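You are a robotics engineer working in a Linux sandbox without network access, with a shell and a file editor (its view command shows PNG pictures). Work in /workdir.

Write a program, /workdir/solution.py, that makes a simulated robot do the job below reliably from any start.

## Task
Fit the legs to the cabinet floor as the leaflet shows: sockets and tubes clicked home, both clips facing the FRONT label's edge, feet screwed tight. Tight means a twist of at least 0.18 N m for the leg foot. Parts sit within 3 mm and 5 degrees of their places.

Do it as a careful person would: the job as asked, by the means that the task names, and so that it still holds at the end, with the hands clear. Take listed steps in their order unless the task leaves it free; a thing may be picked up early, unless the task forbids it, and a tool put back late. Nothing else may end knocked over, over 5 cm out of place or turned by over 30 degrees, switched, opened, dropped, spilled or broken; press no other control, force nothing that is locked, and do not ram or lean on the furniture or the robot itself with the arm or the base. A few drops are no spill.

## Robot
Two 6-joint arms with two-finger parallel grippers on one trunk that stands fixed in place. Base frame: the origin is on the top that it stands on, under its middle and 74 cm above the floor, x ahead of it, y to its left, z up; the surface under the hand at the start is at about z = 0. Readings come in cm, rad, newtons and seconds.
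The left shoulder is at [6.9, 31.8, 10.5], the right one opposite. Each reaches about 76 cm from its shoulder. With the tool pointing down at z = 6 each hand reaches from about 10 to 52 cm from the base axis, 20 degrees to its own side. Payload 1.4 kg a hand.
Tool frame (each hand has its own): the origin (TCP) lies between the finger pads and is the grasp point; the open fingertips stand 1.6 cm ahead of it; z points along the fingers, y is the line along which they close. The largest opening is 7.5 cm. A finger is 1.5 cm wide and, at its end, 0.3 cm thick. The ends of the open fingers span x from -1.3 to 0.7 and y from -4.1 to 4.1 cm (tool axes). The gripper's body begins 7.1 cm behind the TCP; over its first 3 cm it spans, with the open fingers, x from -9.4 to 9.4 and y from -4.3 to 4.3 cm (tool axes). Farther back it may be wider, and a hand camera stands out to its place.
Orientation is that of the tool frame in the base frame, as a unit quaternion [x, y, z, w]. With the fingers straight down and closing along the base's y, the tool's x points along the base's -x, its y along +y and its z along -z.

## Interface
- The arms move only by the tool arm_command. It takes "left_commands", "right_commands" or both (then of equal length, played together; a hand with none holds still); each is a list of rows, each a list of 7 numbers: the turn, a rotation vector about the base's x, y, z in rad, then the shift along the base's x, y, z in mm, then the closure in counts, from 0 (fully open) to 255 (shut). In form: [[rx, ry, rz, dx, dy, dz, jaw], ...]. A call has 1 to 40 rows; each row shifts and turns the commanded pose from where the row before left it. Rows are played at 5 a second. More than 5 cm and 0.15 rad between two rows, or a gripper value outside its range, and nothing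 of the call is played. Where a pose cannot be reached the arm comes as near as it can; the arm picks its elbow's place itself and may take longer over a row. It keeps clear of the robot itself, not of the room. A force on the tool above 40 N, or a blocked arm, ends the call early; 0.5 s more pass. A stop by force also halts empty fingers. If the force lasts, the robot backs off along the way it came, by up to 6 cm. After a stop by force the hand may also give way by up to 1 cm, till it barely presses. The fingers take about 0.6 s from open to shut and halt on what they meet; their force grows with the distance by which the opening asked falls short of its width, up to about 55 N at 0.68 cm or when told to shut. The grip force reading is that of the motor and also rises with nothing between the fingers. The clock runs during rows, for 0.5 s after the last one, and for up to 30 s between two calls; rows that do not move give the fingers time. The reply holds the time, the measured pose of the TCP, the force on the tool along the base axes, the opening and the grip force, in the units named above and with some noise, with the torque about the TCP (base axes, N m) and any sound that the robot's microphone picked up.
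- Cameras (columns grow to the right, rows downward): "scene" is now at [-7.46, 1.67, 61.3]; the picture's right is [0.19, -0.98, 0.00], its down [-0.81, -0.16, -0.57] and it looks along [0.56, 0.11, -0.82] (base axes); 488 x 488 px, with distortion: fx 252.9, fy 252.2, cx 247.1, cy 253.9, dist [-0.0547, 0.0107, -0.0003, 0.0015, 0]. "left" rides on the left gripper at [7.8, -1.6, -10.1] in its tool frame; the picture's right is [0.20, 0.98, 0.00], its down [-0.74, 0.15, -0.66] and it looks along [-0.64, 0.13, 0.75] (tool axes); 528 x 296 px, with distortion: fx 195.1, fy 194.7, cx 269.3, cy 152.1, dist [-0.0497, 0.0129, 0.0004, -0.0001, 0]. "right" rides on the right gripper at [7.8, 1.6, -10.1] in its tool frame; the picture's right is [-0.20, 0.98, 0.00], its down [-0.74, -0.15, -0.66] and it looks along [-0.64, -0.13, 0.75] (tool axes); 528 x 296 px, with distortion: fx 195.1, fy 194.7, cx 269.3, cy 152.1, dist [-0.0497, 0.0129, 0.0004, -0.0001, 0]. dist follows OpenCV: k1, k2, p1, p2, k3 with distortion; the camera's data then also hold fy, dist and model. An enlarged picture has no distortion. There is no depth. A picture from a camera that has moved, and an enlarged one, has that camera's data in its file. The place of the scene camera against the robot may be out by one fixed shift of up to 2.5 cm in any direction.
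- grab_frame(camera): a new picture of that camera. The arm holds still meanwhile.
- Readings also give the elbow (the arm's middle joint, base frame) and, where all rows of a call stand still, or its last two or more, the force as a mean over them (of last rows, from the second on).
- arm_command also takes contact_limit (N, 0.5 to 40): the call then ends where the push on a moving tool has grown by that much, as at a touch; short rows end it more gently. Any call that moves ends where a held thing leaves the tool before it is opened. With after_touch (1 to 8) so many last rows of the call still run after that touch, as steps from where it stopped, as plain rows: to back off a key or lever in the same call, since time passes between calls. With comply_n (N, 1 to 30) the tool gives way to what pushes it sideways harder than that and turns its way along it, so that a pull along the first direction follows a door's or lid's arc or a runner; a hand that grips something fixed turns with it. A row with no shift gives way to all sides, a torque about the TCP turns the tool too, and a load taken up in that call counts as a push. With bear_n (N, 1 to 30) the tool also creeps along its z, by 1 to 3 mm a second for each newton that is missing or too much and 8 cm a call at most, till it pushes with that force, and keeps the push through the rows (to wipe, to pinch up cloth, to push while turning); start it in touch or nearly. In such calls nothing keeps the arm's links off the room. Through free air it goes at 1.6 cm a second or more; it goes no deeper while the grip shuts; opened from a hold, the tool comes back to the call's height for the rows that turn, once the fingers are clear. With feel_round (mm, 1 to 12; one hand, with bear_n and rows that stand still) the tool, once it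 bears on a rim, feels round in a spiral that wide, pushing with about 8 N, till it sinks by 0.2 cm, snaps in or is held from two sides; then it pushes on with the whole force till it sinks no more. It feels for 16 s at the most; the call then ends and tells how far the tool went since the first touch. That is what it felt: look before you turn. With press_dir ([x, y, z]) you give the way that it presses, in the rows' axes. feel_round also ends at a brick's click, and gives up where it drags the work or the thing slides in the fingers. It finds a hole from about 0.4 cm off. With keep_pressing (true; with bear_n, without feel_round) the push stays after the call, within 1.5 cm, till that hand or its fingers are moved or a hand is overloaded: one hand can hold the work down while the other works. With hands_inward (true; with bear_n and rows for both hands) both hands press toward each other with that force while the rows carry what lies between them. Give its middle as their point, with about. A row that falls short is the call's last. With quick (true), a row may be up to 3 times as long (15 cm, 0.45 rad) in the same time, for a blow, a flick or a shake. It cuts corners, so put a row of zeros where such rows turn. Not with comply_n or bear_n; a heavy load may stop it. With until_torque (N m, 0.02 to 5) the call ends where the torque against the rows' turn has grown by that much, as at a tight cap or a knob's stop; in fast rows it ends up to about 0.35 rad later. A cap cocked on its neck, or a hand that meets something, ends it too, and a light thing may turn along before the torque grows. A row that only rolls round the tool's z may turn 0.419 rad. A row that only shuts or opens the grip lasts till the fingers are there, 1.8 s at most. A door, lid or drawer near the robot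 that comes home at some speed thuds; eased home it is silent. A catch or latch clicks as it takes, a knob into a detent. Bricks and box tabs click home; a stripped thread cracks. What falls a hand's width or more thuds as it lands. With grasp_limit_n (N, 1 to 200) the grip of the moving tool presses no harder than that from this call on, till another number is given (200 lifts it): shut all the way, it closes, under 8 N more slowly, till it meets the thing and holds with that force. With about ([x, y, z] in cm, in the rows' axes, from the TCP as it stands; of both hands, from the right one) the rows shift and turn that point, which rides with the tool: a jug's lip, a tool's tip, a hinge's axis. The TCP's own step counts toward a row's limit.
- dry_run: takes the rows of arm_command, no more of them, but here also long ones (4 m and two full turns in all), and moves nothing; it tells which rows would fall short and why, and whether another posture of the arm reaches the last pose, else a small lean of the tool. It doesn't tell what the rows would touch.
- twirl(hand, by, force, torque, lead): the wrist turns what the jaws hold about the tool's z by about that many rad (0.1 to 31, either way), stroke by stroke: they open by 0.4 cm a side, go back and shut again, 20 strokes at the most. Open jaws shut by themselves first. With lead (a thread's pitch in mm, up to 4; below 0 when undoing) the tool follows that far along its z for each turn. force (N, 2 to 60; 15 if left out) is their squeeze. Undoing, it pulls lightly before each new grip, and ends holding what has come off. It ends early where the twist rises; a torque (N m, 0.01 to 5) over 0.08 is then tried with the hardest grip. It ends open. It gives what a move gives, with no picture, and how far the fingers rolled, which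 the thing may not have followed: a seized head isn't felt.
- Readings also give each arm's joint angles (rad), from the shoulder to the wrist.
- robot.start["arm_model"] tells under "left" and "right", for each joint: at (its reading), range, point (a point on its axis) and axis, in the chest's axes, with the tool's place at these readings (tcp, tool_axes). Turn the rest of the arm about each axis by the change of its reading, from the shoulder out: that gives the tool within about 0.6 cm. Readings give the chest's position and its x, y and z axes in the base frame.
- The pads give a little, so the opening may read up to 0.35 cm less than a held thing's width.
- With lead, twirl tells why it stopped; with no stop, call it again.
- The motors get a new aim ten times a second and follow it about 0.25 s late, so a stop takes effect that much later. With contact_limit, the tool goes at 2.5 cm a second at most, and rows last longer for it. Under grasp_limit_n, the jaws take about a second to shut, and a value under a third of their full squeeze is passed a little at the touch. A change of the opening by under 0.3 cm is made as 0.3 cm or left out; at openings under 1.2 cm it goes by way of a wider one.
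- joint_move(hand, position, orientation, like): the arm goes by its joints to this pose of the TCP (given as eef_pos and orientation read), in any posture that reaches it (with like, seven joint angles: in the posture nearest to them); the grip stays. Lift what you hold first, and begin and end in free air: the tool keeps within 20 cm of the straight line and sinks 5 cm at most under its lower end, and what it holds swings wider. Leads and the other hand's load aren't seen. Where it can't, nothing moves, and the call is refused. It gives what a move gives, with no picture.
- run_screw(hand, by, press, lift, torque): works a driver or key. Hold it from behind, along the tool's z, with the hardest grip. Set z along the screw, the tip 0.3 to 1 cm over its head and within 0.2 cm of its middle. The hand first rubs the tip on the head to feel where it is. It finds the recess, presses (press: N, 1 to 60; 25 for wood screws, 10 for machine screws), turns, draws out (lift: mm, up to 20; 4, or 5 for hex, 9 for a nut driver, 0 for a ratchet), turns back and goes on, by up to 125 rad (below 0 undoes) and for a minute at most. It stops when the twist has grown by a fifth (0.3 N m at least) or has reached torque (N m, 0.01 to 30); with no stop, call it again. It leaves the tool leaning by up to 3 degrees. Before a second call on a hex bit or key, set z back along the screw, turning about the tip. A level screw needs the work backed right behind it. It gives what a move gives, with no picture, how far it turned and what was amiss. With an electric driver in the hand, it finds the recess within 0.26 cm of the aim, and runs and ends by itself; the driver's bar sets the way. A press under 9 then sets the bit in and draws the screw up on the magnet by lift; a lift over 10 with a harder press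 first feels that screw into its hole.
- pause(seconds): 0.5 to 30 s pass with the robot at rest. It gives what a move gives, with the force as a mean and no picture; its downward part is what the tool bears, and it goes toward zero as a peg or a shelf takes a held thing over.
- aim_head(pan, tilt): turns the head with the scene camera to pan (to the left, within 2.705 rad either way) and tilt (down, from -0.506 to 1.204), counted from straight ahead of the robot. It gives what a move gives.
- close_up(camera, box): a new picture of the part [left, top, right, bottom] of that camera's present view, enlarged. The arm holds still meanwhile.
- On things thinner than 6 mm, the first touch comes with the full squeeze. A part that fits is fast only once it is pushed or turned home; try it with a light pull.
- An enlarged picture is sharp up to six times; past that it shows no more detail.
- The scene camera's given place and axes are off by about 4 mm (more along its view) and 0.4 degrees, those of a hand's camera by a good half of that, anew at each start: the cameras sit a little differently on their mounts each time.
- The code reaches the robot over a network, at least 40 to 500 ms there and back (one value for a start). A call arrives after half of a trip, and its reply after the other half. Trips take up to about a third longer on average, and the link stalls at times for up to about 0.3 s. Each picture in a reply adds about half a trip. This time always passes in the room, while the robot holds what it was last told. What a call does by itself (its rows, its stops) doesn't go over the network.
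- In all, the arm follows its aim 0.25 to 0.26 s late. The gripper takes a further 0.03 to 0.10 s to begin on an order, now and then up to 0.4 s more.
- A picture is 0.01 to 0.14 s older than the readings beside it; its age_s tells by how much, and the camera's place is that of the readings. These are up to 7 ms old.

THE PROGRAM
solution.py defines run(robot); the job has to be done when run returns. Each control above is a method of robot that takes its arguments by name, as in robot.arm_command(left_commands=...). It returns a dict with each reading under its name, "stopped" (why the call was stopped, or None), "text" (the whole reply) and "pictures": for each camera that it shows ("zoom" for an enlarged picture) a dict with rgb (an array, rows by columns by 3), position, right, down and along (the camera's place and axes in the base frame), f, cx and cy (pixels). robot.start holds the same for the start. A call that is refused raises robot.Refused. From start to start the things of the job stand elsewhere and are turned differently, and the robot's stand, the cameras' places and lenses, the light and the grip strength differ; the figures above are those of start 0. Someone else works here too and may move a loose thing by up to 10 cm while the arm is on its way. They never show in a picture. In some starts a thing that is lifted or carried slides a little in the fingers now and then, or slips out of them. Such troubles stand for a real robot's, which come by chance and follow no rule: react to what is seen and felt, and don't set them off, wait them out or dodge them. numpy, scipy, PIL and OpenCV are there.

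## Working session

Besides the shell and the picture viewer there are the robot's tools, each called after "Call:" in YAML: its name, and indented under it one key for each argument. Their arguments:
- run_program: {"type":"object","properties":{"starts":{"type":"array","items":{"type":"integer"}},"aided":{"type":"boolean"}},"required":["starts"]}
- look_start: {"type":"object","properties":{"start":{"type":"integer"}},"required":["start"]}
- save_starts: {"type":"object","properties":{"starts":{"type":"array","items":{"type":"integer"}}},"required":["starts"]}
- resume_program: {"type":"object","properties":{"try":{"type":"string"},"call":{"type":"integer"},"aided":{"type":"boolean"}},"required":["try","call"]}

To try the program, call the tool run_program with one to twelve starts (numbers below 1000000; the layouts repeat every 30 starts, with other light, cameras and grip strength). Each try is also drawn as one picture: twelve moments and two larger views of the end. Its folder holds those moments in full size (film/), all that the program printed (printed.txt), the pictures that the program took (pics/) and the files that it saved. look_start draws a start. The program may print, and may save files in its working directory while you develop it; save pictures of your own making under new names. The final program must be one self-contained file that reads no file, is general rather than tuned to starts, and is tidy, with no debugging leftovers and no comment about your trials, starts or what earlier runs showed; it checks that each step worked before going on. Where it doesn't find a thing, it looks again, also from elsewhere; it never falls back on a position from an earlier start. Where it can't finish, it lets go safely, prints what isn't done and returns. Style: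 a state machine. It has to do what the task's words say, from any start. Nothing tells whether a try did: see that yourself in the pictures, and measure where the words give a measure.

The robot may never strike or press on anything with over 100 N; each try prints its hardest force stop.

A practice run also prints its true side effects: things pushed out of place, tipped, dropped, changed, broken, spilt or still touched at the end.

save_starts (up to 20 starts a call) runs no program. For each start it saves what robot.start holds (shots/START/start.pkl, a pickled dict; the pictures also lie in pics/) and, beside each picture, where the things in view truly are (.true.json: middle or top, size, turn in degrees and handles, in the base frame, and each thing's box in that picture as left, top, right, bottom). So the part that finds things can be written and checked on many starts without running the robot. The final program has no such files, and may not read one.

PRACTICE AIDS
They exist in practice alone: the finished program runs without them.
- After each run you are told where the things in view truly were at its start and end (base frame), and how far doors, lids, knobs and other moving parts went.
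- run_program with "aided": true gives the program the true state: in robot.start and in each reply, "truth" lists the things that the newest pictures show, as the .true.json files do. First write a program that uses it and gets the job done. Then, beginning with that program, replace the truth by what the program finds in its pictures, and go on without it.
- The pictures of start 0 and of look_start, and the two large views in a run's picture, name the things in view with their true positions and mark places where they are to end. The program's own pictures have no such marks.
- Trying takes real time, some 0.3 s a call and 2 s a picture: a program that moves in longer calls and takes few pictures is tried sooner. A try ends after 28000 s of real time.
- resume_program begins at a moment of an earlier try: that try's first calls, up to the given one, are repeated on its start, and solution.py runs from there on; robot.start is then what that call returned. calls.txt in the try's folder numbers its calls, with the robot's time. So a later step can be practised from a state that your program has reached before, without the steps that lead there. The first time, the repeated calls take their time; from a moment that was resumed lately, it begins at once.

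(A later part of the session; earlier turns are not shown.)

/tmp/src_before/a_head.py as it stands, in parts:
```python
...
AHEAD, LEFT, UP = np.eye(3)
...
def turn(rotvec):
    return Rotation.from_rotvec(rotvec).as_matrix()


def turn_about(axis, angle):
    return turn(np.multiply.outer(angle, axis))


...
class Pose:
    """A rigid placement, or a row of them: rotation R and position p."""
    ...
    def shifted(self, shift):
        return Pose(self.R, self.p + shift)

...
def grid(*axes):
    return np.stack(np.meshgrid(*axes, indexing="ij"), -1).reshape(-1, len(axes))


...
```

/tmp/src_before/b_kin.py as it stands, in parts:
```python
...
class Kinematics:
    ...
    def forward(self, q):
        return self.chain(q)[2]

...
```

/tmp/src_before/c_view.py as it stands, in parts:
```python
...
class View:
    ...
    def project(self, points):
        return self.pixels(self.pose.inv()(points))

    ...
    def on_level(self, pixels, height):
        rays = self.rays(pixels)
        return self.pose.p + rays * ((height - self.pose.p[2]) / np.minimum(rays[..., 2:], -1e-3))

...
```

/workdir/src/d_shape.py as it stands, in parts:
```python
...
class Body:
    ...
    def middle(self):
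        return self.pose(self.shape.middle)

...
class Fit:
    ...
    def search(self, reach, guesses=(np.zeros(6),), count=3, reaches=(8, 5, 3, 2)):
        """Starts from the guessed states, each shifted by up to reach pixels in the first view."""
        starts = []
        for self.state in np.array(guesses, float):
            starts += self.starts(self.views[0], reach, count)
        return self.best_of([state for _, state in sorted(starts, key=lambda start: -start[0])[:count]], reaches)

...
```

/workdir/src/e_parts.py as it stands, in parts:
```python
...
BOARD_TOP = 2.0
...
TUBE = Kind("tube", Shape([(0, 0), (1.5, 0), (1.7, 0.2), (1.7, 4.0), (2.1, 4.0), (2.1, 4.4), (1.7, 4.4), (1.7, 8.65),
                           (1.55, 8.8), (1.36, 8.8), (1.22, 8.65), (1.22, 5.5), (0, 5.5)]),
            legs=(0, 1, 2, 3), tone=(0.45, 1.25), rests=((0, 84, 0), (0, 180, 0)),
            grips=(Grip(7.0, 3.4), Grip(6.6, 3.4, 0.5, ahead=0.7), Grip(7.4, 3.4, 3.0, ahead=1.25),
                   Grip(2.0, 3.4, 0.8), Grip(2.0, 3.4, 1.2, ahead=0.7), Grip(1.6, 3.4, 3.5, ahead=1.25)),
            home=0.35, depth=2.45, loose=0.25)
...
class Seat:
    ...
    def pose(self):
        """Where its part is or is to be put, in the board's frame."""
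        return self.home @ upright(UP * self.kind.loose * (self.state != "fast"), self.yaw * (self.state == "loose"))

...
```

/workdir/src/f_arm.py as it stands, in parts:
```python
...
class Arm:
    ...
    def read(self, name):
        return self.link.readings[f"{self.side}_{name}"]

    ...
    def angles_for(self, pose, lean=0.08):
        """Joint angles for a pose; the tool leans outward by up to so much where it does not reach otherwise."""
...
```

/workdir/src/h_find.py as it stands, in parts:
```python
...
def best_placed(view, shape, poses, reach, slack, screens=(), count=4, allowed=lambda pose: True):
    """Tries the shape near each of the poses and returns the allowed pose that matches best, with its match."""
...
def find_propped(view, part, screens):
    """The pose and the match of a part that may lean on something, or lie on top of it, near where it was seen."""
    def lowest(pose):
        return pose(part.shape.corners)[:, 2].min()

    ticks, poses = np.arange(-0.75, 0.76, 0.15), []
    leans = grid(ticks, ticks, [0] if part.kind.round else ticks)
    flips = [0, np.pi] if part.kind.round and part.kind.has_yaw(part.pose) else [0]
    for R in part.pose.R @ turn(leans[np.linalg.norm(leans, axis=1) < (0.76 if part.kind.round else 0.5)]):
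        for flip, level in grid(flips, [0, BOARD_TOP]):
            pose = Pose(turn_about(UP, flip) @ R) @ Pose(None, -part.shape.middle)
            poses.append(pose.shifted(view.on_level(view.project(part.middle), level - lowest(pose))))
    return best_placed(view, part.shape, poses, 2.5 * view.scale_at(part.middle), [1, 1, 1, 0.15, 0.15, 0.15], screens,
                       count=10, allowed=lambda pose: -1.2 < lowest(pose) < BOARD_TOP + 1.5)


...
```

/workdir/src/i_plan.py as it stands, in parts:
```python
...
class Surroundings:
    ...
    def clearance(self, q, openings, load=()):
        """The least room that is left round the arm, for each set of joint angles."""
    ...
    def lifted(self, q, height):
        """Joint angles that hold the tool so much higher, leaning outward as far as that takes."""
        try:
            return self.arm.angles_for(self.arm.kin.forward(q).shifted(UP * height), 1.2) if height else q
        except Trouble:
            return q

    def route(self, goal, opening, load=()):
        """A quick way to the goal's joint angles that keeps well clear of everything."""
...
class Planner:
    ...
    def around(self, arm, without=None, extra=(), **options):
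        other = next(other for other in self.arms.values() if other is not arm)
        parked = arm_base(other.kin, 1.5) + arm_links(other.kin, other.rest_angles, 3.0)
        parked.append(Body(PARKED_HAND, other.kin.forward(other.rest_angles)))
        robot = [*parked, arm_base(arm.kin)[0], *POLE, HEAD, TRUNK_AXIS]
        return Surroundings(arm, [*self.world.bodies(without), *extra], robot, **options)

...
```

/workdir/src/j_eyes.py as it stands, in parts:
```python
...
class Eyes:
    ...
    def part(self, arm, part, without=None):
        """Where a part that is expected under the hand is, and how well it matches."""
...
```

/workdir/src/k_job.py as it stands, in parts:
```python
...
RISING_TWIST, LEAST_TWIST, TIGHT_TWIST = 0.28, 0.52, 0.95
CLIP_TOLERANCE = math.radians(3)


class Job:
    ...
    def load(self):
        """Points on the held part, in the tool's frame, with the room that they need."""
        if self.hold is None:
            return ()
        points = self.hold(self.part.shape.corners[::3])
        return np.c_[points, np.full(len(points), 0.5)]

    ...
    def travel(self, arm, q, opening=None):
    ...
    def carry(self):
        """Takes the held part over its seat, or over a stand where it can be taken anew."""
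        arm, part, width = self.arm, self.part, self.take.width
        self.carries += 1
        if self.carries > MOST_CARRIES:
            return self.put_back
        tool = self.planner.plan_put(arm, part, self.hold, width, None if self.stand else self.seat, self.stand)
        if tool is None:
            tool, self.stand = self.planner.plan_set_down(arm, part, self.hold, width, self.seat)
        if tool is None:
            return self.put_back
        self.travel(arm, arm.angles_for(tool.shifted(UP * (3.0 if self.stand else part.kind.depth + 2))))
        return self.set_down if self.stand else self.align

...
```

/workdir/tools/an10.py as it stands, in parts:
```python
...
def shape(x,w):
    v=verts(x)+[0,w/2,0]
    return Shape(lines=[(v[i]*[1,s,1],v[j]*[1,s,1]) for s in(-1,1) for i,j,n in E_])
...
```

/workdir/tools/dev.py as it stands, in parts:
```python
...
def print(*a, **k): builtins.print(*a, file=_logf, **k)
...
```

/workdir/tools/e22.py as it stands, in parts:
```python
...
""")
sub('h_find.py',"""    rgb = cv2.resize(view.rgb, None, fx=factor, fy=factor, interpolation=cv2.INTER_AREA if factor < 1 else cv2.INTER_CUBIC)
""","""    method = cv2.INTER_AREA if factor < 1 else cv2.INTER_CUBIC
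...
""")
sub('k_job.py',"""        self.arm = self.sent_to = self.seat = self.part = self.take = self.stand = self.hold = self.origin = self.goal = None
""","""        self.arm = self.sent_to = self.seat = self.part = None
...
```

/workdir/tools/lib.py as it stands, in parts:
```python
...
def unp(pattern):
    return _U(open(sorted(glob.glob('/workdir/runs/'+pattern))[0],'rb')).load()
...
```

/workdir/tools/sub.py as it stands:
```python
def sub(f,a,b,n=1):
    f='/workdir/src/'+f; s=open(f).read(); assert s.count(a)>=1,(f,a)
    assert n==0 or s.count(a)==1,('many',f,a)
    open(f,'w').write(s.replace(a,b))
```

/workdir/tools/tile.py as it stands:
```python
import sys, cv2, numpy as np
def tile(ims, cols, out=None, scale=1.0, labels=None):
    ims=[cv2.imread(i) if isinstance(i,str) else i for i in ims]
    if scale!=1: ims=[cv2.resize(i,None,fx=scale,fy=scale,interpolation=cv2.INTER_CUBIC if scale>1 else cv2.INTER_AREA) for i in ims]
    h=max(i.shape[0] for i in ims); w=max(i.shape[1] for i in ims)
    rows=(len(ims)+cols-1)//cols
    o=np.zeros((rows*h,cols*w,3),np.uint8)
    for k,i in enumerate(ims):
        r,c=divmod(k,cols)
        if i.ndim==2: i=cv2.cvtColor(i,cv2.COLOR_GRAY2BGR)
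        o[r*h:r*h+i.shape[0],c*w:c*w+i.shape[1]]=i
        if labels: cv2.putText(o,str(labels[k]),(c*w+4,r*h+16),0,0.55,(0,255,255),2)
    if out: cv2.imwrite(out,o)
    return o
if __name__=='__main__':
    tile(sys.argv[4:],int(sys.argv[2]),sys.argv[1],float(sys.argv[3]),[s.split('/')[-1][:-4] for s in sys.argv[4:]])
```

Call:
run_program:
  starts: [162,151,152,156,157,158,161,168]
  aided: true

```text
start 162: the program ran to its end; ended at 1366 s after 757 calls; force stops 0; side effects: none; picture: runs/052_start162/film.png
truly, at the start (base frame, cm): cabinet floor middle [32.0, 21.0, 1.1], turned -90.0 degrees; toe kick clip middle [56.3, 48.0, 0.9], turned 109.0 degrees; toe kick clip middle [45.9, 62.2, 0.9], turned -130.0 degrees; leg socket middle [25.9, 48.2, 1.9], turned -93.0 degrees; leg tube middle [25.6, -5.8, 2.1], turned 28.0 degrees; leg foot middle [36.8, -32.3, 2.3], turned 102.0 degrees; leg socket middle [16.3, 51.6, 1.9], turned -66.0 degrees; leg tube middle [33.1, -6.7, 4.4], turned -87.0 degrees; leg foot middle [54.1, -16.6, 2.3], turned -56.0 degrees; leg socket middle [33.6, 48.8, 1.9], turned -91.0 degrees; leg tube middle [39.1, -6.1, 4.4], turned -89.0 degrees; leg foot middle [9.9, -1.4, 2.3], turned -124.0 degrees; leg socket middle [22.6, 60.2, 1.9], turned -97.0 degrees; leg tube middle [51.1, -6.3, 4.4], turned -107.0 degrees; leg foot middle [13.4, -17.2, 2.3], turned 13.0 degrees; foot holder middle [34.5, -18.5, 1.1], turned -90.0 degrees
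truly, at the end (base frame, cm): cabinet floor middle [31.9, 21.0, 1.1], turned -90.0 degrees; toe kick clip middle [23.7, 6.5, 7.7], turned -90.0 degrees; toe kick clip middle [23.7, 35.5, 7.7], turned -90.0 degrees; leg socket middle [39.9, 35.5, 3.0], turned -77.0 degrees; leg tube middle [40.0, 6.5, 6.8], turned 104.0 degrees; leg foot middle [24.5, 6.5, 10.9], turned 162.0 degrees; leg socket middle [24.4, 35.5, 3.0], turned -155.0 degrees; leg tube middle [39.9, 35.5, 6.8], turned 3.0 degrees; leg foot middle [40.0, 6.5, 10.9], turned -102.0 degrees; leg socket middle [24.5, 6.5, 3.0], turned -167.0 degrees; leg tube middle [24.4, 35.5, 6.8], turned 31.0 degrees; leg foot middle [39.9, 35.5, 10.9], turned 26.0 degrees; leg socket middle [40.0, 6.5, 3.0], turned 173.0 degrees; leg tube middle [24.5, 6.5, 6.8], turned -17.0 degrees; leg foot middle [24.4, 35.5, 10.9], turned 120.0 degrees; polishing cloth middle [12.6, -70.1, 0.0], its own corners [[-4.0, -55.4, 0.1], [-2.1, -85.6, 0.1], [28.2, -84.3, 0.1], [26.3, -54.1, 0.1]], 100% lying open
t=1361 setbacks 3 fast 14

start 151: the program ran to its end; ended at 2256 s after 1070 calls; force stops 0; side effects: none; picture: runs/052_start151/film.png
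truly, at the start (base frame, cm): cabinet floor middle [32.0, -19.0, 1.1], turned -90.0 degrees; toe kick clip middle [42.4, 10.3, 0.9], turned 61.0 degrees; toe kick clip middle [53.5, 19.7, 0.9], turned -142.0 degrees; leg socket middle [15.9, 11.9, 1.9], turned 129.0 degrees; leg tube middle [24.1, -47.1, 4.4], turned -77.0 degrees; leg foot middle [18.2, -64.0, 2.3], turned 167.0 degrees; leg socket middle [19.9, 23.3, 1.9], turned -104.0 degrees; leg tube middle [32.4, -45.6, 4.4], turned -110.0 degrees; leg foot middle [38.6, -73.5, 2.3], turned 11.0 degrees; leg socket middle [27.1, 9.1, 1.9], turned -85.0 degrees; leg tube middle [39.5, -47.2, 4.4], turned -90.0 degrees; leg foot middle [57.5, -56.6, 2.3], turned -163.0 degrees; leg socket middle [30.2, 21.9, 1.9], turned -117.0 degrees; leg tube middle [51.8, -45.4, 4.4], turned -80.0 degrees; leg foot middle [8.7, -44.2, 2.3], turned -53.0 degrees; foot holder middle [34.5, -58.5, 1.1], turned -90.0 degrees
truly, at the end (base frame, cm): cabinet floor middle [32.0, -19.0, 1.1], turned -90.0 degrees; toe kick clip middle [42.4, 10.3, 0.9], turned 61.0 degrees; leg socket middle [40.0, -33.5, 3.0], turned 39.0 degrees; leg tube middle [24.1, -47.1, 4.4], turned -77.0 degrees; leg foot middle [18.2, -64.0, 2.3], turned 167.0 degrees; leg socket middle [40.0, -4.5, 3.0], turned 106.0 degrees; leg tube middle [32.4, -45.6, 4.4], turned -110.0 degrees; leg foot middle [38.6, -73.5, 2.3], turned 11.0 degrees; leg socket middle [47.4, -17.9, 2.3], turned 22.0 degrees; leg tube middle [39.5, -47.2, 4.4], turned -90.0 degrees; leg foot middle [57.5, -56.6, 2.3], turned -163.0 degrees; leg socket middle [24.5, -4.5, 3.0], turned -119.0 degrees; leg tube middle [51.8, -45.4, 4.4], turned -80.0 degrees; leg foot middle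 [8.7, -44.2, 2.3], turned -53.0 degrees; foot holder middle [34.5, -58.5, 1.1], turned -90.0 degrees
t=2256 setbacks 18 fast 3

start 152: the program ran to its end; ended at 1922 s after 993 calls; force stops 1, the hardest at 40 N; side effects: none; picture: runs/052_start152/film.png
truly, at the start (base frame, cm): cabinet floor middle [32.0, -19.0, 1.1], turned -90.0 degrees; toe kick clip middle [46.9, 7.9, 0.9], turned -84.0 degrees; toe kick clip middle [33.7, 11.4, 0.9], turned -148.0 degrees; leg socket middle [13.3, 9.1, 1.9], turned -4.0 degrees; leg tube middle [23.8, -46.2, 4.4], turned -84.0 degrees; leg foot middle [23.1, -70.6, 2.3], turned 13.0 degrees; leg socket middle [15.0, 19.6, 1.9], turned -115.0 degrees; leg tube middle [31.8, -45.9, 4.4], turned -95.0 degrees; leg foot middle [52.1, -70.6, 2.3], turned -129.0 degrees; leg socket middle [24.4, 9.1, 1.9], turned -17.0 degrees; leg tube middle [40.0, -44.0, 2.1], turned 26.0 degrees; leg foot middle [61.4, -51.7, 2.3], turned 11.0 degrees; leg socket middle [29.1, 22.0, 1.9], turned -76.0 degrees; leg tube middle [49.8, -45.6, 4.4], turned -83.0 degrees; leg foot middle [20.7, -59.0, 2.3], turned 74.0 degrees; foot holder middle [34.5, -58.5, 1.1], turned -90.0 degrees
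truly, at the end (base frame, cm): cabinet floor middle [31.9, -19.0, 1.1], turned -90.0 degrees; toe kick clip middle [23.7, -4.5, 7.7], turned -90.0 degrees; toe kick clip middle [23.7, -33.5, 7.7], turned -90.0 degrees; leg socket middle [24.4, -33.5, 3.0], turned -41.0 degrees; leg tube middle [39.9, -33.5, 6.8], turned -39.0 degrees; leg foot middle [39.9, -33.5, 10.9], turned 71.0 degrees; leg socket middle [39.9, -4.5, 3.0], turned -63.0 degrees; leg tube middle [24.4, -4.5, 6.8], turned -58.0 degrees; leg foot middle [39.9, -4.5, 10.9], turned -55.0 degrees; leg socket middle [39.9, -33.5, 3.0], turned -92.0 degrees; leg tube middle [39.9, -4.5, 6.8], turned -143.0 degrees; leg foot middle [24.4, -33.5, 10.9], turned 131.0 degrees; leg socket middle [24.4, -4.5, 3.0], turned -123.0 degrees; leg tube middle [24.4, -33.5, 6.8], turned -25.0 degrees; leg foot middle [24.4, -4.5, 10.9], turned 162.0 degrees; foot holder middle [34.5, -58.7, 1.1], turned -90.0 degrees
t=1917 setbacks 6 fast 14

start 156: the program ran to its end; ended at 1152 s after 696 calls; force stops 0; side effects: none; picture: runs/052_start156/film.png
truly, at the start (base frame, cm): cabinet floor middle [32.0, -19.0, 1.1], turned -90.0 degrees; toe kick clip middle [45.4, 9.1, 0.9], turned -55.0 degrees; toe kick clip middle [54.3, 11.3, 0.9], turned 89.0 degrees; leg socket middle [20.1, 11.2, 1.9], turned -82.0 degrees; leg tube middle [22.6, -45.3, 4.4], turned -86.0 degrees; leg foot middle [20.9, -52.4, 2.3], turned 18.0 degrees; leg socket middle [21.9, 23.0, 1.9], turned -67.0 degrees; leg tube middle [30.8, -44.7, 4.4], turned -99.0 degrees; leg foot middle [53.7, -53.7, 2.3], turned 24.0 degrees; leg socket middle [36.4, 8.2, 1.9], turned -102.0 degrees; leg tube middle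 [37.2, -47.3, 4.4], turned -93.0 degrees; leg foot middle [12.1, -62.9, 2.3], turned 64.0 degrees; leg socket middle [35.4, 17.0, 1.9], turned -67.0 degrees; leg tube middle [49.5, -44.3, 4.4], turned -72.0 degrees; leg foot middle [58.1, -63.4, 2.3], turned 135.0 degrees; foot holder middle [34.5, -58.5, 1.1], turned -90.0 degrees
truly, at the end (base frame, cm): cabinet floor middle [31.9, -19.0, 1.1], turned -90.0 degrees; toe kick clip middle [23.6, -4.5, 7.7], turned -90.0 degrees; toe kick clip middle [23.6, -33.5, 7.7], turned -90.0 degrees; leg socket middle [39.9, -33.5, 3.0], turned -144.0 degrees; leg tube middle [24.4, -4.5, 6.8], turned 5.0 degrees; leg foot middle [24.4, -4.5, 10.9], turned 123.0 degrees; leg socket middle [39.9, -4.5, 3.0], turned 23.0 degrees; leg tube middle [39.9, -33.5, 6.8], turned -69.0 degrees; leg foot middle [39.9, -33.5, 10.9], turned -177.0 degrees; leg socket middle [24.4, -33.5, 3.0], turned 152.0 degrees; leg tube middle [24.4, -33.5, 6.8], turned -94.0 degrees; leg foot middle [24.4, -33.5, 10.9], turned 124.0 degrees; leg socket middle [24.4, -4.5, 3.0], turned -98.0 degrees; leg tube middle [39.9, -4.5, 6.8], turned -57.0 degrees; leg foot middle [39.9, -4.5, 10.9], turned -150.0 degrees; foot holder middle [34.5, -58.5, 1.1], turned -90.0 degrees
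t=1148 setbacks 3 fast 14

start 157: the program ran to its end; ended at 1568 s after 818 calls; force stops 0; side effects: none; picture: runs/052_start157/film.png
truly, at the start (base frame, cm): cabinet floor middle [27.0, -19.0, 1.1], turned -90.0 degrees; toe kick clip middle [46.6, 9.1, 0.9], turned -44.0 degrees; toe kick clip middle [38.9, 25.0, 0.9], turned -131.0 degrees; leg socket middle [18.2, 11.1, 1.9], turned -82.0 degrees; leg tube middle [20.2, -46.5, 4.4], turned -89.0 degrees; leg socket middle [13.1, 19.3, 1.9], turned 78.0 degrees; leg tube middle [27.6, -47.9, 4.4], turned -90.0 degrees; leg foot middle [11.9, -50.7, 2.3], turned -79.0 degrees; leg socket middle [31.3, 9.0, 1.9], turned -96.0 degrees; leg tube middle [35.3, -45.2, 4.4], turned -91.0 degrees; leg foot middle [1.1, -57.1, 2.3], turned -17.0 degrees; leg socket middle [26.6, 25.4, 1.9], turned 149.0 degrees; leg tube middle [41.0, -45.8, 4.4], turned -90.0 degrees; leg foot middle [42.5, -54.0, 2.3], turned -118.0 degrees; foot holder middle [29.5, -58.5, 1.1], turned -90.0 degrees; leg leaflet middle [54.6, -23.3, 13.3], turned -89.0 degrees
truly, at the end (base frame, cm): cabinet floor middle [26.9, -19.0, 1.1], turned -90.0 degrees; toe kick clip middle [18.7, -33.5, 7.7], turned -90.0 degrees; toe kick clip middle [18.6, -4.5, 7.7], turned -90.0 degrees; leg socket middle [34.9, -33.5, 3.0], turned -159.0 degrees; leg tube middle [19.4, -4.5, 6.8], turned 31.0 degrees; leg foot middle [19.4, -33.5, 10.9], turned 121.0 degrees; leg socket middle [19.4, -4.5, 3.0], turned 64.0 degrees; leg tube middle [34.9, -33.5, 6.8], turned -60.0 degrees; leg foot middle [19.4, -4.5, 10.9], turned 54.0 degrees; leg socket middle [19.4, -33.5, 3.0], turned -32.0 degrees; leg tube middle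 [19.4, -33.5, 6.8], turned -105.0 degrees; leg foot middle [34.9, -33.5, 10.9], turned 73.0 degrees; leg socket middle [34.9, -4.5, 3.0], turned 120.0 degrees; leg tube middle [34.9, -4.5, 6.8], turned -14.0 degrees; leg foot middle [34.9, -4.5, 10.9], turned -44.0 degrees; foot holder middle [29.5, -58.5, 1.1], turned -90.0 degrees
t=1563 setbacks 3 fast 14

start 158: the program ran to its end; ended at 1134 s after 715 calls; force stops 0; side effects: none; picture: runs/052_start158/film.png
truly, at the start (base frame, cm): cabinet floor middle [32.0, -19.0, 1.1], turned -90.0 degrees; toe kick clip middle [52.8, 9.5, 0.9], turned -60.0 degrees; toe kick clip middle [57.7, 19.0, 0.9], turned -112.0 degrees; leg socket middle [26.4, 8.7, 1.9], turned -125.0 degrees; leg tube middle [19.0, -44.4, 4.4], turned -99.0 degrees; leg foot middle [12.1, -52.1, 2.3], turned -39.0 degrees; leg socket middle [25.8, 21.1, 1.9], turned -126.0 degrees; leg tube middle [27.5, -45.1, 4.4], turned -105.0 degrees; leg foot middle [53.6, -58.1, 2.3], turned 124.0 degrees; leg socket middle [35.6, 10.6, 1.9], turned -104.0 degrees; leg tube middle [38.4, -46.6, 4.4], turned -90.0 degrees; leg foot middle [39.0, -54.0, 3.3], turned -90.0 degrees; leg socket middle [34.8, 20.8, 1.9], turned -98.0 degrees; leg tube middle [49.8, -47.4, 4.4], turned -120.0 degrees; leg foot middle [47.9, -68.8, 2.3], turned -81.0 degrees; foot holder middle [34.5, -58.5, 1.1], turned -90.0 degrees
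truly, at the end (base frame, cm): cabinet floor middle [31.9, -19.0, 1.1], turned -90.0 degrees; toe kick clip middle [23.6, -33.5, 7.7], turned -90.0 degrees; toe kick clip middle [23.6, -4.5, 7.7], turned -91.0 degrees; leg socket middle [39.9, -33.5, 3.0], turned 174.0 degrees; leg tube middle [39.9, -33.5, 6.8], turned -55.0 degrees; leg foot middle [24.4, -33.5, 10.9], turned -11.0 degrees; leg socket middle [39.9, -4.5, 3.0], turned 98.0 degrees; leg tube middle [24.4, -33.5, 6.8], turned -106.0 degrees; leg foot middle [39.9, -33.5, 10.9], turned 153.0 degrees; leg socket middle [24.4, -33.5, 3.0], turned -136.0 degrees; leg tube middle [24.4, -4.5, 6.8], turned 0.0 degrees; leg foot middle [24.4, -4.5, 10.9], turned 1.0 degrees; leg socket middle [24.4, -4.5, 3.0], turned -143.0 degrees; leg tube middle [39.9, -4.5, 6.8], turned -16.0 degrees; leg foot middle [39.9, -4.5, 10.9], turned -24.0 degrees; foot holder middle [34.5, -58.6, 1.1], turned -90.0 degrees
t=1130 setbacks 3 fast 14

start 161: the program ran to its end; ended at 1292 s after 761 calls; force stops 0; side effects: none; picture: runs/052_start161/film.png
truly, at the start (base frame, cm): cabinet floor middle [32.0, -19.0, 1.1], turned -90.0 degrees; toe kick clip middle [47.8, 11.3, 0.9], turned -85.0 degrees; toe kick clip middle [56.3, 18.6, 0.9], turned -134.0 degrees; leg socket middle [13.8, 8.9, 1.9], turned -127.0 degrees; leg tube middle [25.9, -46.5, 4.4], turned -85.0 degrees; leg foot middle [11.0, -44.5, 2.3], turned -48.0 degrees; leg socket middle [24.3, 13.1, 1.9], turned -102.0 degrees; leg tube middle [32.5, -46.5, 4.4], turned -84.0 degrees; leg foot middle [12.1, -64.0, 2.3], turned 135.0 degrees; leg socket middle [33.4, 10.7, 1.9], turned 40.0 degrees; leg tube middle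 [39.0, -45.8, 4.4], turned -90.0 degrees; leg foot middle [36.3, -71.1, 2.3], turned 58.0 degrees; leg socket middle [31.5, 23.2, 1.9], turned -96.0 degrees; leg tube middle [49.0, -46.4, 2.1], turned 67.0 degrees; leg foot middle [49.5, -62.8, 2.3], turned 81.0 degrees; foot holder middle [34.5, -58.5, 1.1], turned -90.0 degrees
truly, at the end (base frame, cm): cabinet floor middle [31.9, -19.0, 1.1], turned -90.0 degrees; toe kick clip middle [23.6, -33.4, 7.7], turned -90.0 degrees; toe kick clip middle [23.6, -4.4, 7.7], turned -91.0 degrees; leg socket middle [39.9, -4.5, 3.0], turned -171.0 degrees; leg tube middle [24.4, -33.5, 6.8], turned -84.0 degrees; leg foot middle [24.4, -33.5, 10.9], turned -17.0 degrees; leg socket middle [39.9, -33.5, 3.0], turned -176.0 degrees; leg tube middle [24.4, -4.5, 6.8], turned -8.0 degrees; leg foot middle [39.9, -33.5, 10.9], turned -148.0 degrees; leg socket middle [24.4, -33.5, 3.0], turned 37.0 degrees; leg tube middle [39.9, -33.5, 6.8], turned -73.0 degrees; leg foot middle [24.4, -4.5, 10.9], turned 164.0 degrees; leg socket middle [24.4, -4.5, 3.0], turned -96.0 degrees; leg tube middle [39.9, -4.5, 6.8], turned 170.0 degrees; leg foot middle [39.9, -4.5, 10.9], turned -19.0 degrees; foot holder middle [34.5, -58.5, 1.1], turned -90.0 degrees
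t=1288 setbacks 3 fast 14

start 168: the program ran to its end; ended at 1406 s after 817 calls; force stops 0; side effects: none; picture: runs/052_start168/film.png
truly, at the start (base frame, cm): cabinet floor middle [32.0, -19.0, 1.1], turned -90.0 degrees; toe kick clip middle [49.8, 8.7, 0.9], turned -28.0 degrees; toe kick clip middle [45.2, 23.9, 0.9], turned -130.0 degrees; leg socket middle [21.8, 11.0, 1.9], turned -79.0 degrees; leg foot middle [57.1, -65.7, 2.3], turned -29.0 degrees; leg socket middle [22.1, 19.1, 1.9], turned -93.0 degrees; leg tube middle [33.1, -44.8, 2.1], turned 23.0 degrees; leg foot middle [22.4, -59.0, 2.3], turned -64.0 degrees; leg socket middle [34.8, 7.5, 1.9], turned -94.0 degrees; leg tube middle [39.0, -45.8, 4.4], turned -90.0 degrees; leg foot middle [28.1, -72.5, 2.3], turned -78.0 degrees; leg socket middle [35.2, 22.8, 1.9], turned -87.0 degrees; leg tube middle [48.4, -46.3, 4.4], turned -84.0 degrees; leg foot middle [55.1, -54.3, 2.3], turned 0.0 degrees; foot holder middle [30.9, -57.8, 1.1], turned -95.0 degrees
truly, at the end (base frame, cm): cabinet floor middle [31.9, -19.0, 1.1], turned -90.0 degrees; toe kick clip middle [23.6, -33.5, 7.7], turned -90.0 degrees; toe kick clip middle [23.7, -4.5, 7.7], turned -90.0 degrees; leg socket middle [39.9, -33.5, 3.0], turned -168.0 degrees; leg tube middle [24.4, -33.5, 6.8], turned -28.0 degrees; leg foot middle [39.9, -4.5, 10.9], turned 46.0 degrees; leg socket middle [39.9, -4.5, 3.0], turned 148.0 degrees; leg tube middle [39.9, -4.5, 6.8], turned 143.0 degrees; leg foot middle [24.4, -4.5, 10.9], turned -3.0 degrees; leg socket middle [24.4, -33.5, 3.0], turned 48.0 degrees; leg tube middle [24.4, -4.5, 6.8], turned -15.0 degrees; leg foot middle [24.4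, -33.5, 10.9], turned 121.0 degrees; leg socket middle [24.4, -4.5, 3.0], turned -89.0 degrees; leg tube middle [39.9, -33.5, 6.8], turned -69.0 degrees; leg foot middle [39.9, -33.5, 10.9], turned 17.0 degrees; foot holder middle [30.9, -57.7, 1.1], turned -94.0 degrees
t=1401 setbacks 3 fast 14
```

```bash
cd /workdir && for s in 151 152; do echo == $s; grep -h "^Setback\|DROPPED\|SHIFT\|PUT_BACK\|~.*stopped.*force\|~.*blocked" runs/052_start$s/log.txt | grep -v "injected" | cut -c1-150 | uniq | head -11; done; grep -h "SHIFT\|PUT_BACK" runs/052_start1{62,56,57,58,61,68}/log.txt | wc -l
```

```text
== 151
   DROPPED socket 9 21 [ 38.58 -15.86  16.19]
Setback: no socket is in sight
Setback: the right hand closed to 0.0 cm, not to 4.3 cm
[433] t=844 SHIFT 
Setback: the socket is no longer at [ 47.5 -18.    2.6]
Setback: no socket is in sight
[527] t=1050 SHIFT 
Setback: the socket is no longer at [ 47.5 -18.    2.6]
Setback: no socket is in sight
[622] t=1254 SHIFT 
Setback: the socket is no longer at [ 47.5 -18.    2.6]
== 152
   DROPPED socket 2 18 [26.04 -0.97 10.72]
[180] t=278 SHIFT 
      ~ 305 527.2 arm_command stopped in row 18 (right hand): the force on the tool passed its limit at 40 N (the readings are from after the stop); t
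Setback: the right arm was stopped: stopped in row 18 (right hand): the force on the tool passed its limit at 40 N (the readings are from after the st
   DROPPED clip 5 10 [25.6  -3.43 15.93]
   DROPPED foot 8 14 [ 28.8  -37.04  21.24]
[745] t=1303 SHIFT 
Setback: the foot is no longer at [ 11.3 -54.8   2. ]
Setback: no foot is in sight
7
```

```bash
cd /workdir && sed -n '/^\[180\] t=278/,/^\[3[3-9][0-9]\] .*TAKE_STOCK/p' runs/052_start152/log.txt | grep -v "^ *\(exert\|settle\|bear\|enter\)" | tail -22 | cut -c1-330
```

```text
[940] t=1804 INSERT true off [ 0. -1. 55.] thought [ 0.3 -1.2 34.7] yaw 131.0
[949] t=1816 SCREW the front right foot
     site m0.78 n1402 [-1.3  3.1 -0.  -0.4  0.6  0.1] (1) f106 o0.93/263
     seated m0.72 n370 [ 0.1  0.1  9.  -0.1  0.  -0. ] (3) f107
     grip F[0.8, 2.2, 2.2] M[0.08, 0.0, -0.1] w5.24
     grip F[1.8, 2.4, 1.8] M[0.02, 0.04, -0.07] w5.17
     grip F[1.4, 1.9, 1.0] M[-0.01, 0.12, -0.09] w5.24
     grip F[2.1, 2.6, 2.6] M[-0.05, 0.08, -0.05] w5.27
     grip F[4.0, 2.2, 3.3] M[-0.02, 0.2, -0.06] w5.27
      ~ 973 1895.3 arm_command stopped in row 12 (right hand): the torque grew by the amount asked; the commanded pose is now the measured one stopped in row 12 (right hand): the torque grew by the amount asked; the commanded pose is now the measured one
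     grip F[0.0, 0.1, 0.3] M[-0.2, -0.25, -0.01] w5.27
     site m0.79 n1063 [ 0.3  1.3  1.  -0.7  0.7 -0.1] (1) f108 o0.96/368
     seated m0.75 n354 [ 0.2  0.1 -1.  -0.1  0.2 -0. ] (3) f109
[985] t=1908 INSPECT 
     seated m0.78 n388 [-0.3 -0.  -0.4  0.  -0.1  0. ] (3) f110
     seated m0.77 n387 [-0.1 -0.1 -0.3  0.  -0.  -0.3] (5) f111
     seated m0.77 n392 [-0.3  0.1 -0.6  0.1 -0.2  0. ] (3) f112
     seated m0.75 n388 [-0.   0.1  0.1  0.1  0.2  0. ] (3) f113
     seated m0.78 n405 [-0.2 -0.2  0.3  0.1  0.1  0.3] (5) f114
     seated m0.75 n393 [-0.2  0.2 -0.3  0.   0.   0. ] (3) f115
Done: all four legs are fitted.
END t=1917 setbacks 6 cpu 439
```

```bash
cd /workdir && n=$(grep -n "~ 305 527" runs/052_start152/log.txt | cut -d: -f1); sed -n "$((n-9)),$((n+3))p" runs/052_start152/log.txt | cut -c1-520
```

```text
      ~ 295 505.9 arm_command None heard: snap
     exert (20,) [-0.9  0.5 -4.4 -0.   0.3  0.1] F[-0.6, -0.1, 18.0] M[-0.35, 0.22, -0.01] w3.26
     exert (0.0,) [ 0.1  1.3 -1.5  0.1 -0.3  0.1] F[-1.1, -0.6, -0.5] M[-0.16, 0.02, 0.0] w3.26
[298] t=510 PICK right the front left tube at [ 31.  -46.1   4.4] tilt 0 grasp 10 w3.4 tool 10 stand None
     part m0.78 n296 [ 0.1 -2.7  1.2 -0.8  0.2  0. ] (1) f047
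     settle [ 0.7 -2.   0.3 -0.1  0.  -0.1]
     settle [ 0.9  0.2  0.9 -0.2  0.   0. ]
     grip F[3.0, -3.2, 1.7] M[0.05, 0.05, 0.07] w3.3
[304] t=523 CARRY 
      ~ 305 527.2 arm_command stopped in row 18 (right hand): the force on the tool passed its limit at 40 N (the readings are from after the stop); the commanded pose is now the measured one stopped in row 18 (right hand): the force on the tool passed its limit at 40 N (the readings are from after the stop); the commanded pose is now the measured one
Setback: the right arm was stopped: stopped in row 18 (right hand): the force on the tool passed its limit at 40 N (the readings are from after the stop); the commanded pose is now the measured one
[305] t=527 RECOVER 
      truth [('floor', 32.0, -19.0, 1.1, 0), ('clip', 46.9, 7.9, 0.9, 0), ('clip', 33.7, 11.4, 0.9, 0), ('socket', 24.5, -33.5, 3.0, 0), ('tube', 23.8, -46.2, 4.4, 0), ('foot', 23.1, -70.6, 2.3, 0), ('socket', 40.0, -4.5, 3.0, 0), ('tube', 31.8, -45.9, 4.4, 0), ('foot', 52.1, -70.6, 2.3, 0), ('socket', 40.0, -33.5, 3.0, 0), ('tube', 40.0, -4.5, 6.8, 0), ('foot', 61.4, -51.7, 2.3, 0), ('socket', 24.5, -4.5, 3.0, 0), ('tube', 49.8, -45.6, 4.4, 0), ('foot', 20.7, -59.0, 2.3, 0)]
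```

```bash
cd /workdir/tools && cat > an32.py <<'E'
from lib import *
_,j0=unp('052_start152/s0304.pkl'); _,j1=unp('052_start152/s0305.pkl')
a=j0.arm; b=j1.arm; L=j1.arms['left']
print('start q',a.angles,a.pose.p); print('stop q',b.angles,b.pose.p,b.pose.axis,'F',b.read('ft_force'),b.read('moment'),'w',b.width)
print('left q',L.angles,L.pose.p,'offsets',b.offsets)
goal=b.angles_for(j1.sent_to); print('goal',goal,j1.sent_to.p)
S=j0.around(a); path=S.route(goal,a.width,j0.load()); print(len(path))
cl=S.clearance(path,a.width,j0.load())
for k in range(8,len(path)):
    q=path[k]; T=a.kin.forward(q); print(k+1,q.round(2),T.p.round(1),'cl %.1f'%cl[k],'dq',(q-path[k-1]).round(2))
print([ (p.kind.name,p.middle.round(1).tolist()) for p in j0.world.parts])
E
python3 an32.py; sed -n 303,308p ../runs/052_start152/calls.txt
```

```text
start q [-0.565  0.099  1.719  1.148  0.009 -0.042] [ 30.912 -46.184  12.164]
stop q [ 0.938  0.153  1.573  1.27  -0.026 -0.092] [23.901 -5.537 14.312] [ 0.065  0.132 -0.989] F [-1.1, -3.4, -2.6] [0.05, -0.07, -0.03] w 3.23
left q [-0.033 -0.817  1.311  0.347  0.004 -0.051] [15.899 29.37  65.729] offsets [-0.024 -0.006  0.009  0.017 -0.026  0.007]
goal [ 0.94   0.153  1.585  1.23  -0.015 -0.087] [24.404 -5.037 14.007]
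16
9 [ 0.33  0.15  1.46  1.36 -0.01 -0.07] [ 35.  -20.5  17.3] cl 5.8 dq [ 0.13  0.01 -0.01  0.01 -0.   -0.  ]
10 [ 0.45  0.16  1.44  1.37 -0.01 -0.07] [ 33.6 -16.8  17.4] cl 5.7 dq [ 0.13  0.01 -0.01  0.01 -0.   -0.  ]
11 [ 0.58  0.16  1.43  1.37 -0.01 -0.08] [ 31.8 -13.3  17.6] cl 5.7 dq [ 0.13  0.01 -0.01  0.01 -0.   -0.  ]
12 [ 0.71  0.17  1.42  1.38 -0.01 -0.08] [ 29.5 -10.1  17.7] cl 5.6 dq [ 0.13  0.01 -0.01  0.01 -0.   -0.  ]
13 [ 0.83  0.17  1.41  1.39 -0.01 -0.08] [26.9 -7.2 17.9] cl 5.5 dq [ 0.13  0.01 -0.01  0.01 -0.   -0.  ]
14 [ 0.94  0.17  1.43  1.36 -0.02 -0.09] [24.4 -5.  17.3] cl 5.8 dq [ 0.1   0.    0.02 -0.02 -0.   -0.  ]
15 [ 0.94  0.16  1.55  1.26 -0.02 -0.09] [24.4 -5.  14.8] cl 2.6 dq [-0.   -0.02  0.12 -0.1  -0.   -0.  ]
16 [ 0.94  0.15  1.59  1.23 -0.02 -0.09] [24.4 -5.  14. ] cl 1.7 dq [ 0.   -0.    0.04 -0.03 -0.   -0.  ]
[('clip', [47.5, 7.1, 0.9]), ('tube', [23.1, -46.4, 4.4]), ('clip', [34.4, 10.9, 0.9]), ('tube', [48.9, -46.1, 4.4]), ('foot', [21.8, -70.6, 2.3]), ('foot', [60.3, -52.5, 2.3]), ('foot', [19.9, -58.9, 2.3]), ('foot', [50.9, -71.1, 2.3])]
303 520.6 s arm_command
304 522.9 s arm_command
305 527.2 s arm_command
306 528.1 s joint_move
307 530.1 s arm_command
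308 532.9 s arm_command
```

```bash
cd /workdir && n=$(grep -n "~ 305 527" runs/052_start152/log.txt | cut -d: -f1); sed -n "$((n+4)),$((n+10))p" runs/052_start152/log.txt | cut -c1-150; python3 - <<'E'
import numpy as np,glob,re
np.set_printoptions(precision=3,suppress=True,linewidth=200)
for run in sorted(glob.glob('/workdir/runs/052*')):
    D=np.loadtxt(run+'/drag.txt'); D=D[(D[:,0]==0)&(D[:,1]>3)]
    lag=D[:,21:27]*np.sign(D[:,9:15]); m=np.abs(D[:,9:15])>0.02
    F=[np.linalg.norm(eval(x)) for x in re.findall(r'grip F(\[[^\]]*\])',open(run+'/log.txt').read())]
    print(run[-8:],np.array([np.median(lag[m[:,j],j]) for j in range(6)]),'F %.1f max %.1f'%(np.median(F),max(F)))
E
grep -l "passed its limit" runs/0[3-5]*/log.txt | tr '\n' ' '
```

```text
[307] t=530 CARRY 
[308] t=533 ALIGN 
     held m0.80 n290 [ 4.5 -0.7 23.1  0.3 -1.4 -0.3] (2) f048
[309] t=533 CARRY 
[310] t=535 ALIGN 
     held m0.76 n318 [-0.2 -0.   0.2 -0.1  0.1  0. ] (1) f049
     site m0.80 n914 [ 2.4  0.3  1.6  0.1 -0.2 -0.3] (1) f050 o0.97/237
start151 [0.008 0.016 0.016 0.015 0.012 0.016] F 5.7 max 11.0
start152 [0.007 0.018 0.017 0.014 0.013 0.016] F 4.2 max 10.2
start156 [0.006 0.018 0.02  0.016 0.015 0.017] F 5.6 max 11.4
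start157 [0.006 0.017 0.019 0.015 0.013 0.014] F 4.7 max 10.9
start158 [0.004 0.019 0.018 0.017 0.017 0.018] F 4.4 max 11.9
start161 [0.006 0.018 0.017 0.016 0.013 0.013] F 4.5 max 8.5
start162 [0.005 0.021 0.019 0.018 0.014 0.016] F 4.4 max 11.1
start168 [0.005 0.02  0.018 0.015 0.013 0.017] F 4.1 max 10.4
runs/041_start69/log.txt runs/044_start76/log.txt runs/052_start152/log.txt 
```

```bash
cd /workdir && grep -n "PICK\|SHIFT\|  part \|truth\|^Setback" runs/052_start151/log.txt | sed -n '9,26p' | sed 's/truth \[.*(.socket., \(4[5-9][^)]*\)).*/truth \1/' | cut -c1-150; cd runs/052_start151; python3 - <<'E'
import re,cv2,glob,numpy as np
L=open('log.txt').read().split('\n'); fs=[]
for i,l in enumerate(L):
    if ('PICK' in l and '47.' in l or 'SHIFT' in l): fs.append(re.search(r'f\d\d\d',L[i+1]).group())
print(fs)
ims=[cv2.imread(glob.glob(f+'_*.png')[0]) for f in fs[:3]]
cv2.imwrite('/tmp/v.png',np.hstack([cv2.resize(i,None,fx=300/i.shape[0],fy=300/i.shape[0]) for i in ims]))
E
```

```text
65:     part m0.67 n464 [ 1.8 -3.  -0.2  0.2  0.4  0. ] (1) f029
72:Setback: injected drop
74:      truth [('floor', 32.0, -19.0, 1.1, 0), ('clip', 42.4, 10.3, 0.9, 0), ('clip', 53.5, 19.7, 0.9, 0), ('socket', 15.9, 11.9, 1.9, 0), ('tube', 2
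91:[164] t=281 PICK right the back right socket at [15.  11.9  1.8] tilt 0 grasp 10 w4.3 tool 10 stand None
92:     part m0.73 n475 [-1.7  2.8  2.3  0.5  0.  -0. ] (1) f030
119:     part m0.39 n310 [ 3.3  6.4 -0.6 -0.4 -1.9 -0.1] (11) f033
137:Setback: no socket is in sight
139:      truth 47.3, -20.8, 3.0, 79
186:Setback: no socket is in sight
188:      truth 47.3, -20.8, 3.0, 79
227:     part m0.41 n302 [ -1.4 -10.6   3.1  -0.4  -1.9  -0.1] (11) f034
228:     part m0.49 n326 [-5.3  7.9  0.1 -0.4  1.  -0. ] (11) f035
237:Setback: no socket is in sight
239:      truth 47.3, -20.8, 3.0, 79
272:     part m0.64 n471 [ 1.3 -0.2  4.6 -0.2 -9.8 -1.8] (11) f036
275:[400] t=807 PICK right the front right socket at [ 46.2 -20.9   2.9] tilt 79 grasp 44 w4.3 tool 38 stand [ 24. -18.   2.]
276:     part m0.63 n471 [-1.2  2.1  1.2 -0.1  0.   0.3] (1) f037
279:Setback: the right hand closed to 0.0 cm, not to 4.3 cm
['f038', 'f040', 'f042', 'f044', 'f047', 'f050']
```

View /tmp/v.png

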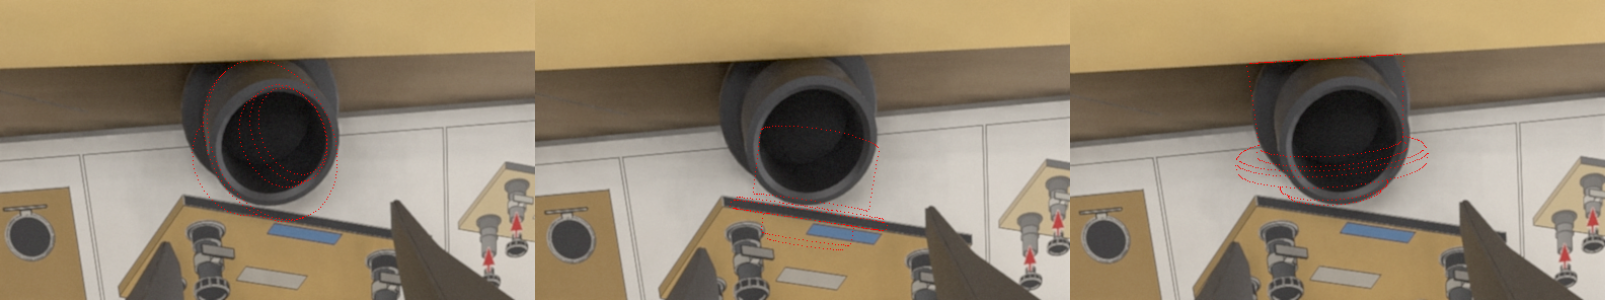

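```bash
cd /workdir/tools && cat > e24.py <<'E'
from sub import sub
s=open('/workdir/src/h_find.py').read(); a=s.index("    ticks, poses = np.arange(-0.75, 0.76, 0.15), []"); b=s.index("    return best_placed(view, part.shape, poses, 2.5")
sub('h_find.py',s[a:b],"""    if part.kind.round:
        count = np.arange(440)
        turns = turn_about(UP, 2.39996 * count) @ turn_about(LEFT, np.arccos(1 - (2 * count + 1) / len(count)))
    else:
        leans = grid(*[np.arange(-0.45, 0.46, 0.15)] * 3)
        turns = part.pose.R @ turn(leans[np.linalg.norm(leans, axis=1) < 0.5])
    poses = [Pose(R) @ Pose(None, -part.shape.middle) for R in turns]
    poses = [pose.shifted(view.on_level(view.project(part.middle), level - lowest(pose)))
             for pose in poses for level in (0, BOARD_TOP)]
""")
sub('h_find.py','''"""The pose and the match of a part that may lean on something, or lie on top of it, near where it was seen."""''',
'''"""The pose and the match of a part that may lean on something, or lie on top of it, near where it was seen.
    A round part is tried with its axis in every direction."""''')
sub('k_job.py',"""        self.travel(arm, arm.angles_for(tool.shifted(UP * (3.0 if self.stand else part.kind.depth + 2))))
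""","""        over = arm.angles_for(tool.shifted(UP * (3.0 if self.stand else part.kind.depth + 2)))
        self.travel(arm, self.around(arm).lifted(over, TUBE_SLIDE * (part.kind is TUBE)))
""")
sub('k_job.py',"CLIP_TOLERANCE = math.radians(3)\n","CLIP_TOLERANCE = math.radians(3)\nTUBE_SLIDE = 1.2  # A tube can slide farther in the fingers than the other parts, so it is brought in higher.\n")
E
python3 e24.py && cat > an33.py <<'E'
from lib import *
import re
def load_view(run,n):
    fs=sorted(glob.glob(run+'/pics/*.json')); return fs
name,job=unp('052_start151/s0433.pkl'); print(name,job.part.middle,job.part.pose.axis)
fs=[f for f in sorted(glob.glob('/workdir/runs/052_start151/pics/*.json')) if 'true' not in f]; print(len(fs),[os.path.basename(f) for f in fs[:3]])
ref=cv2.imread(glob.glob('/workdir/runs/052_start151/f038_*.png')[0]); best=[]
for f in fs:
    im=cv2.imread(f[:-5]+'.png')
    if im is not None and im.shape==ref.shape: best.append((np.abs(255*(im/255.)**.7-ref).mean(),f))
print(min(best)); f=min(best)[1]; pic=json.load(open(f)); print({k:v for k,v in pic.items() if k!='truth'})
E
python3 an33.py | cut -c1-400
```

```text
shift [ 47.501 -17.991   2.598] [ 0.935  0.21  -0.287]
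490 ['000_left.json', '000_right.json', '000_scene.json']
(np.float64(0.7198401507102927), '/workdir/runs/052_start151/pics/477_zoom.json')
{'position': [35.62, -18.64, 12.71], 'right': [-0.0609, 0.9923, 0.1079], 'down': [0.3166, -0.0834, 0.9449], 'along': [0.9466, 0.0918, -0.309], 'f': 406.7, 'cx': 273.2, 'cy': 280.8, 'age_s': 0.034}
```

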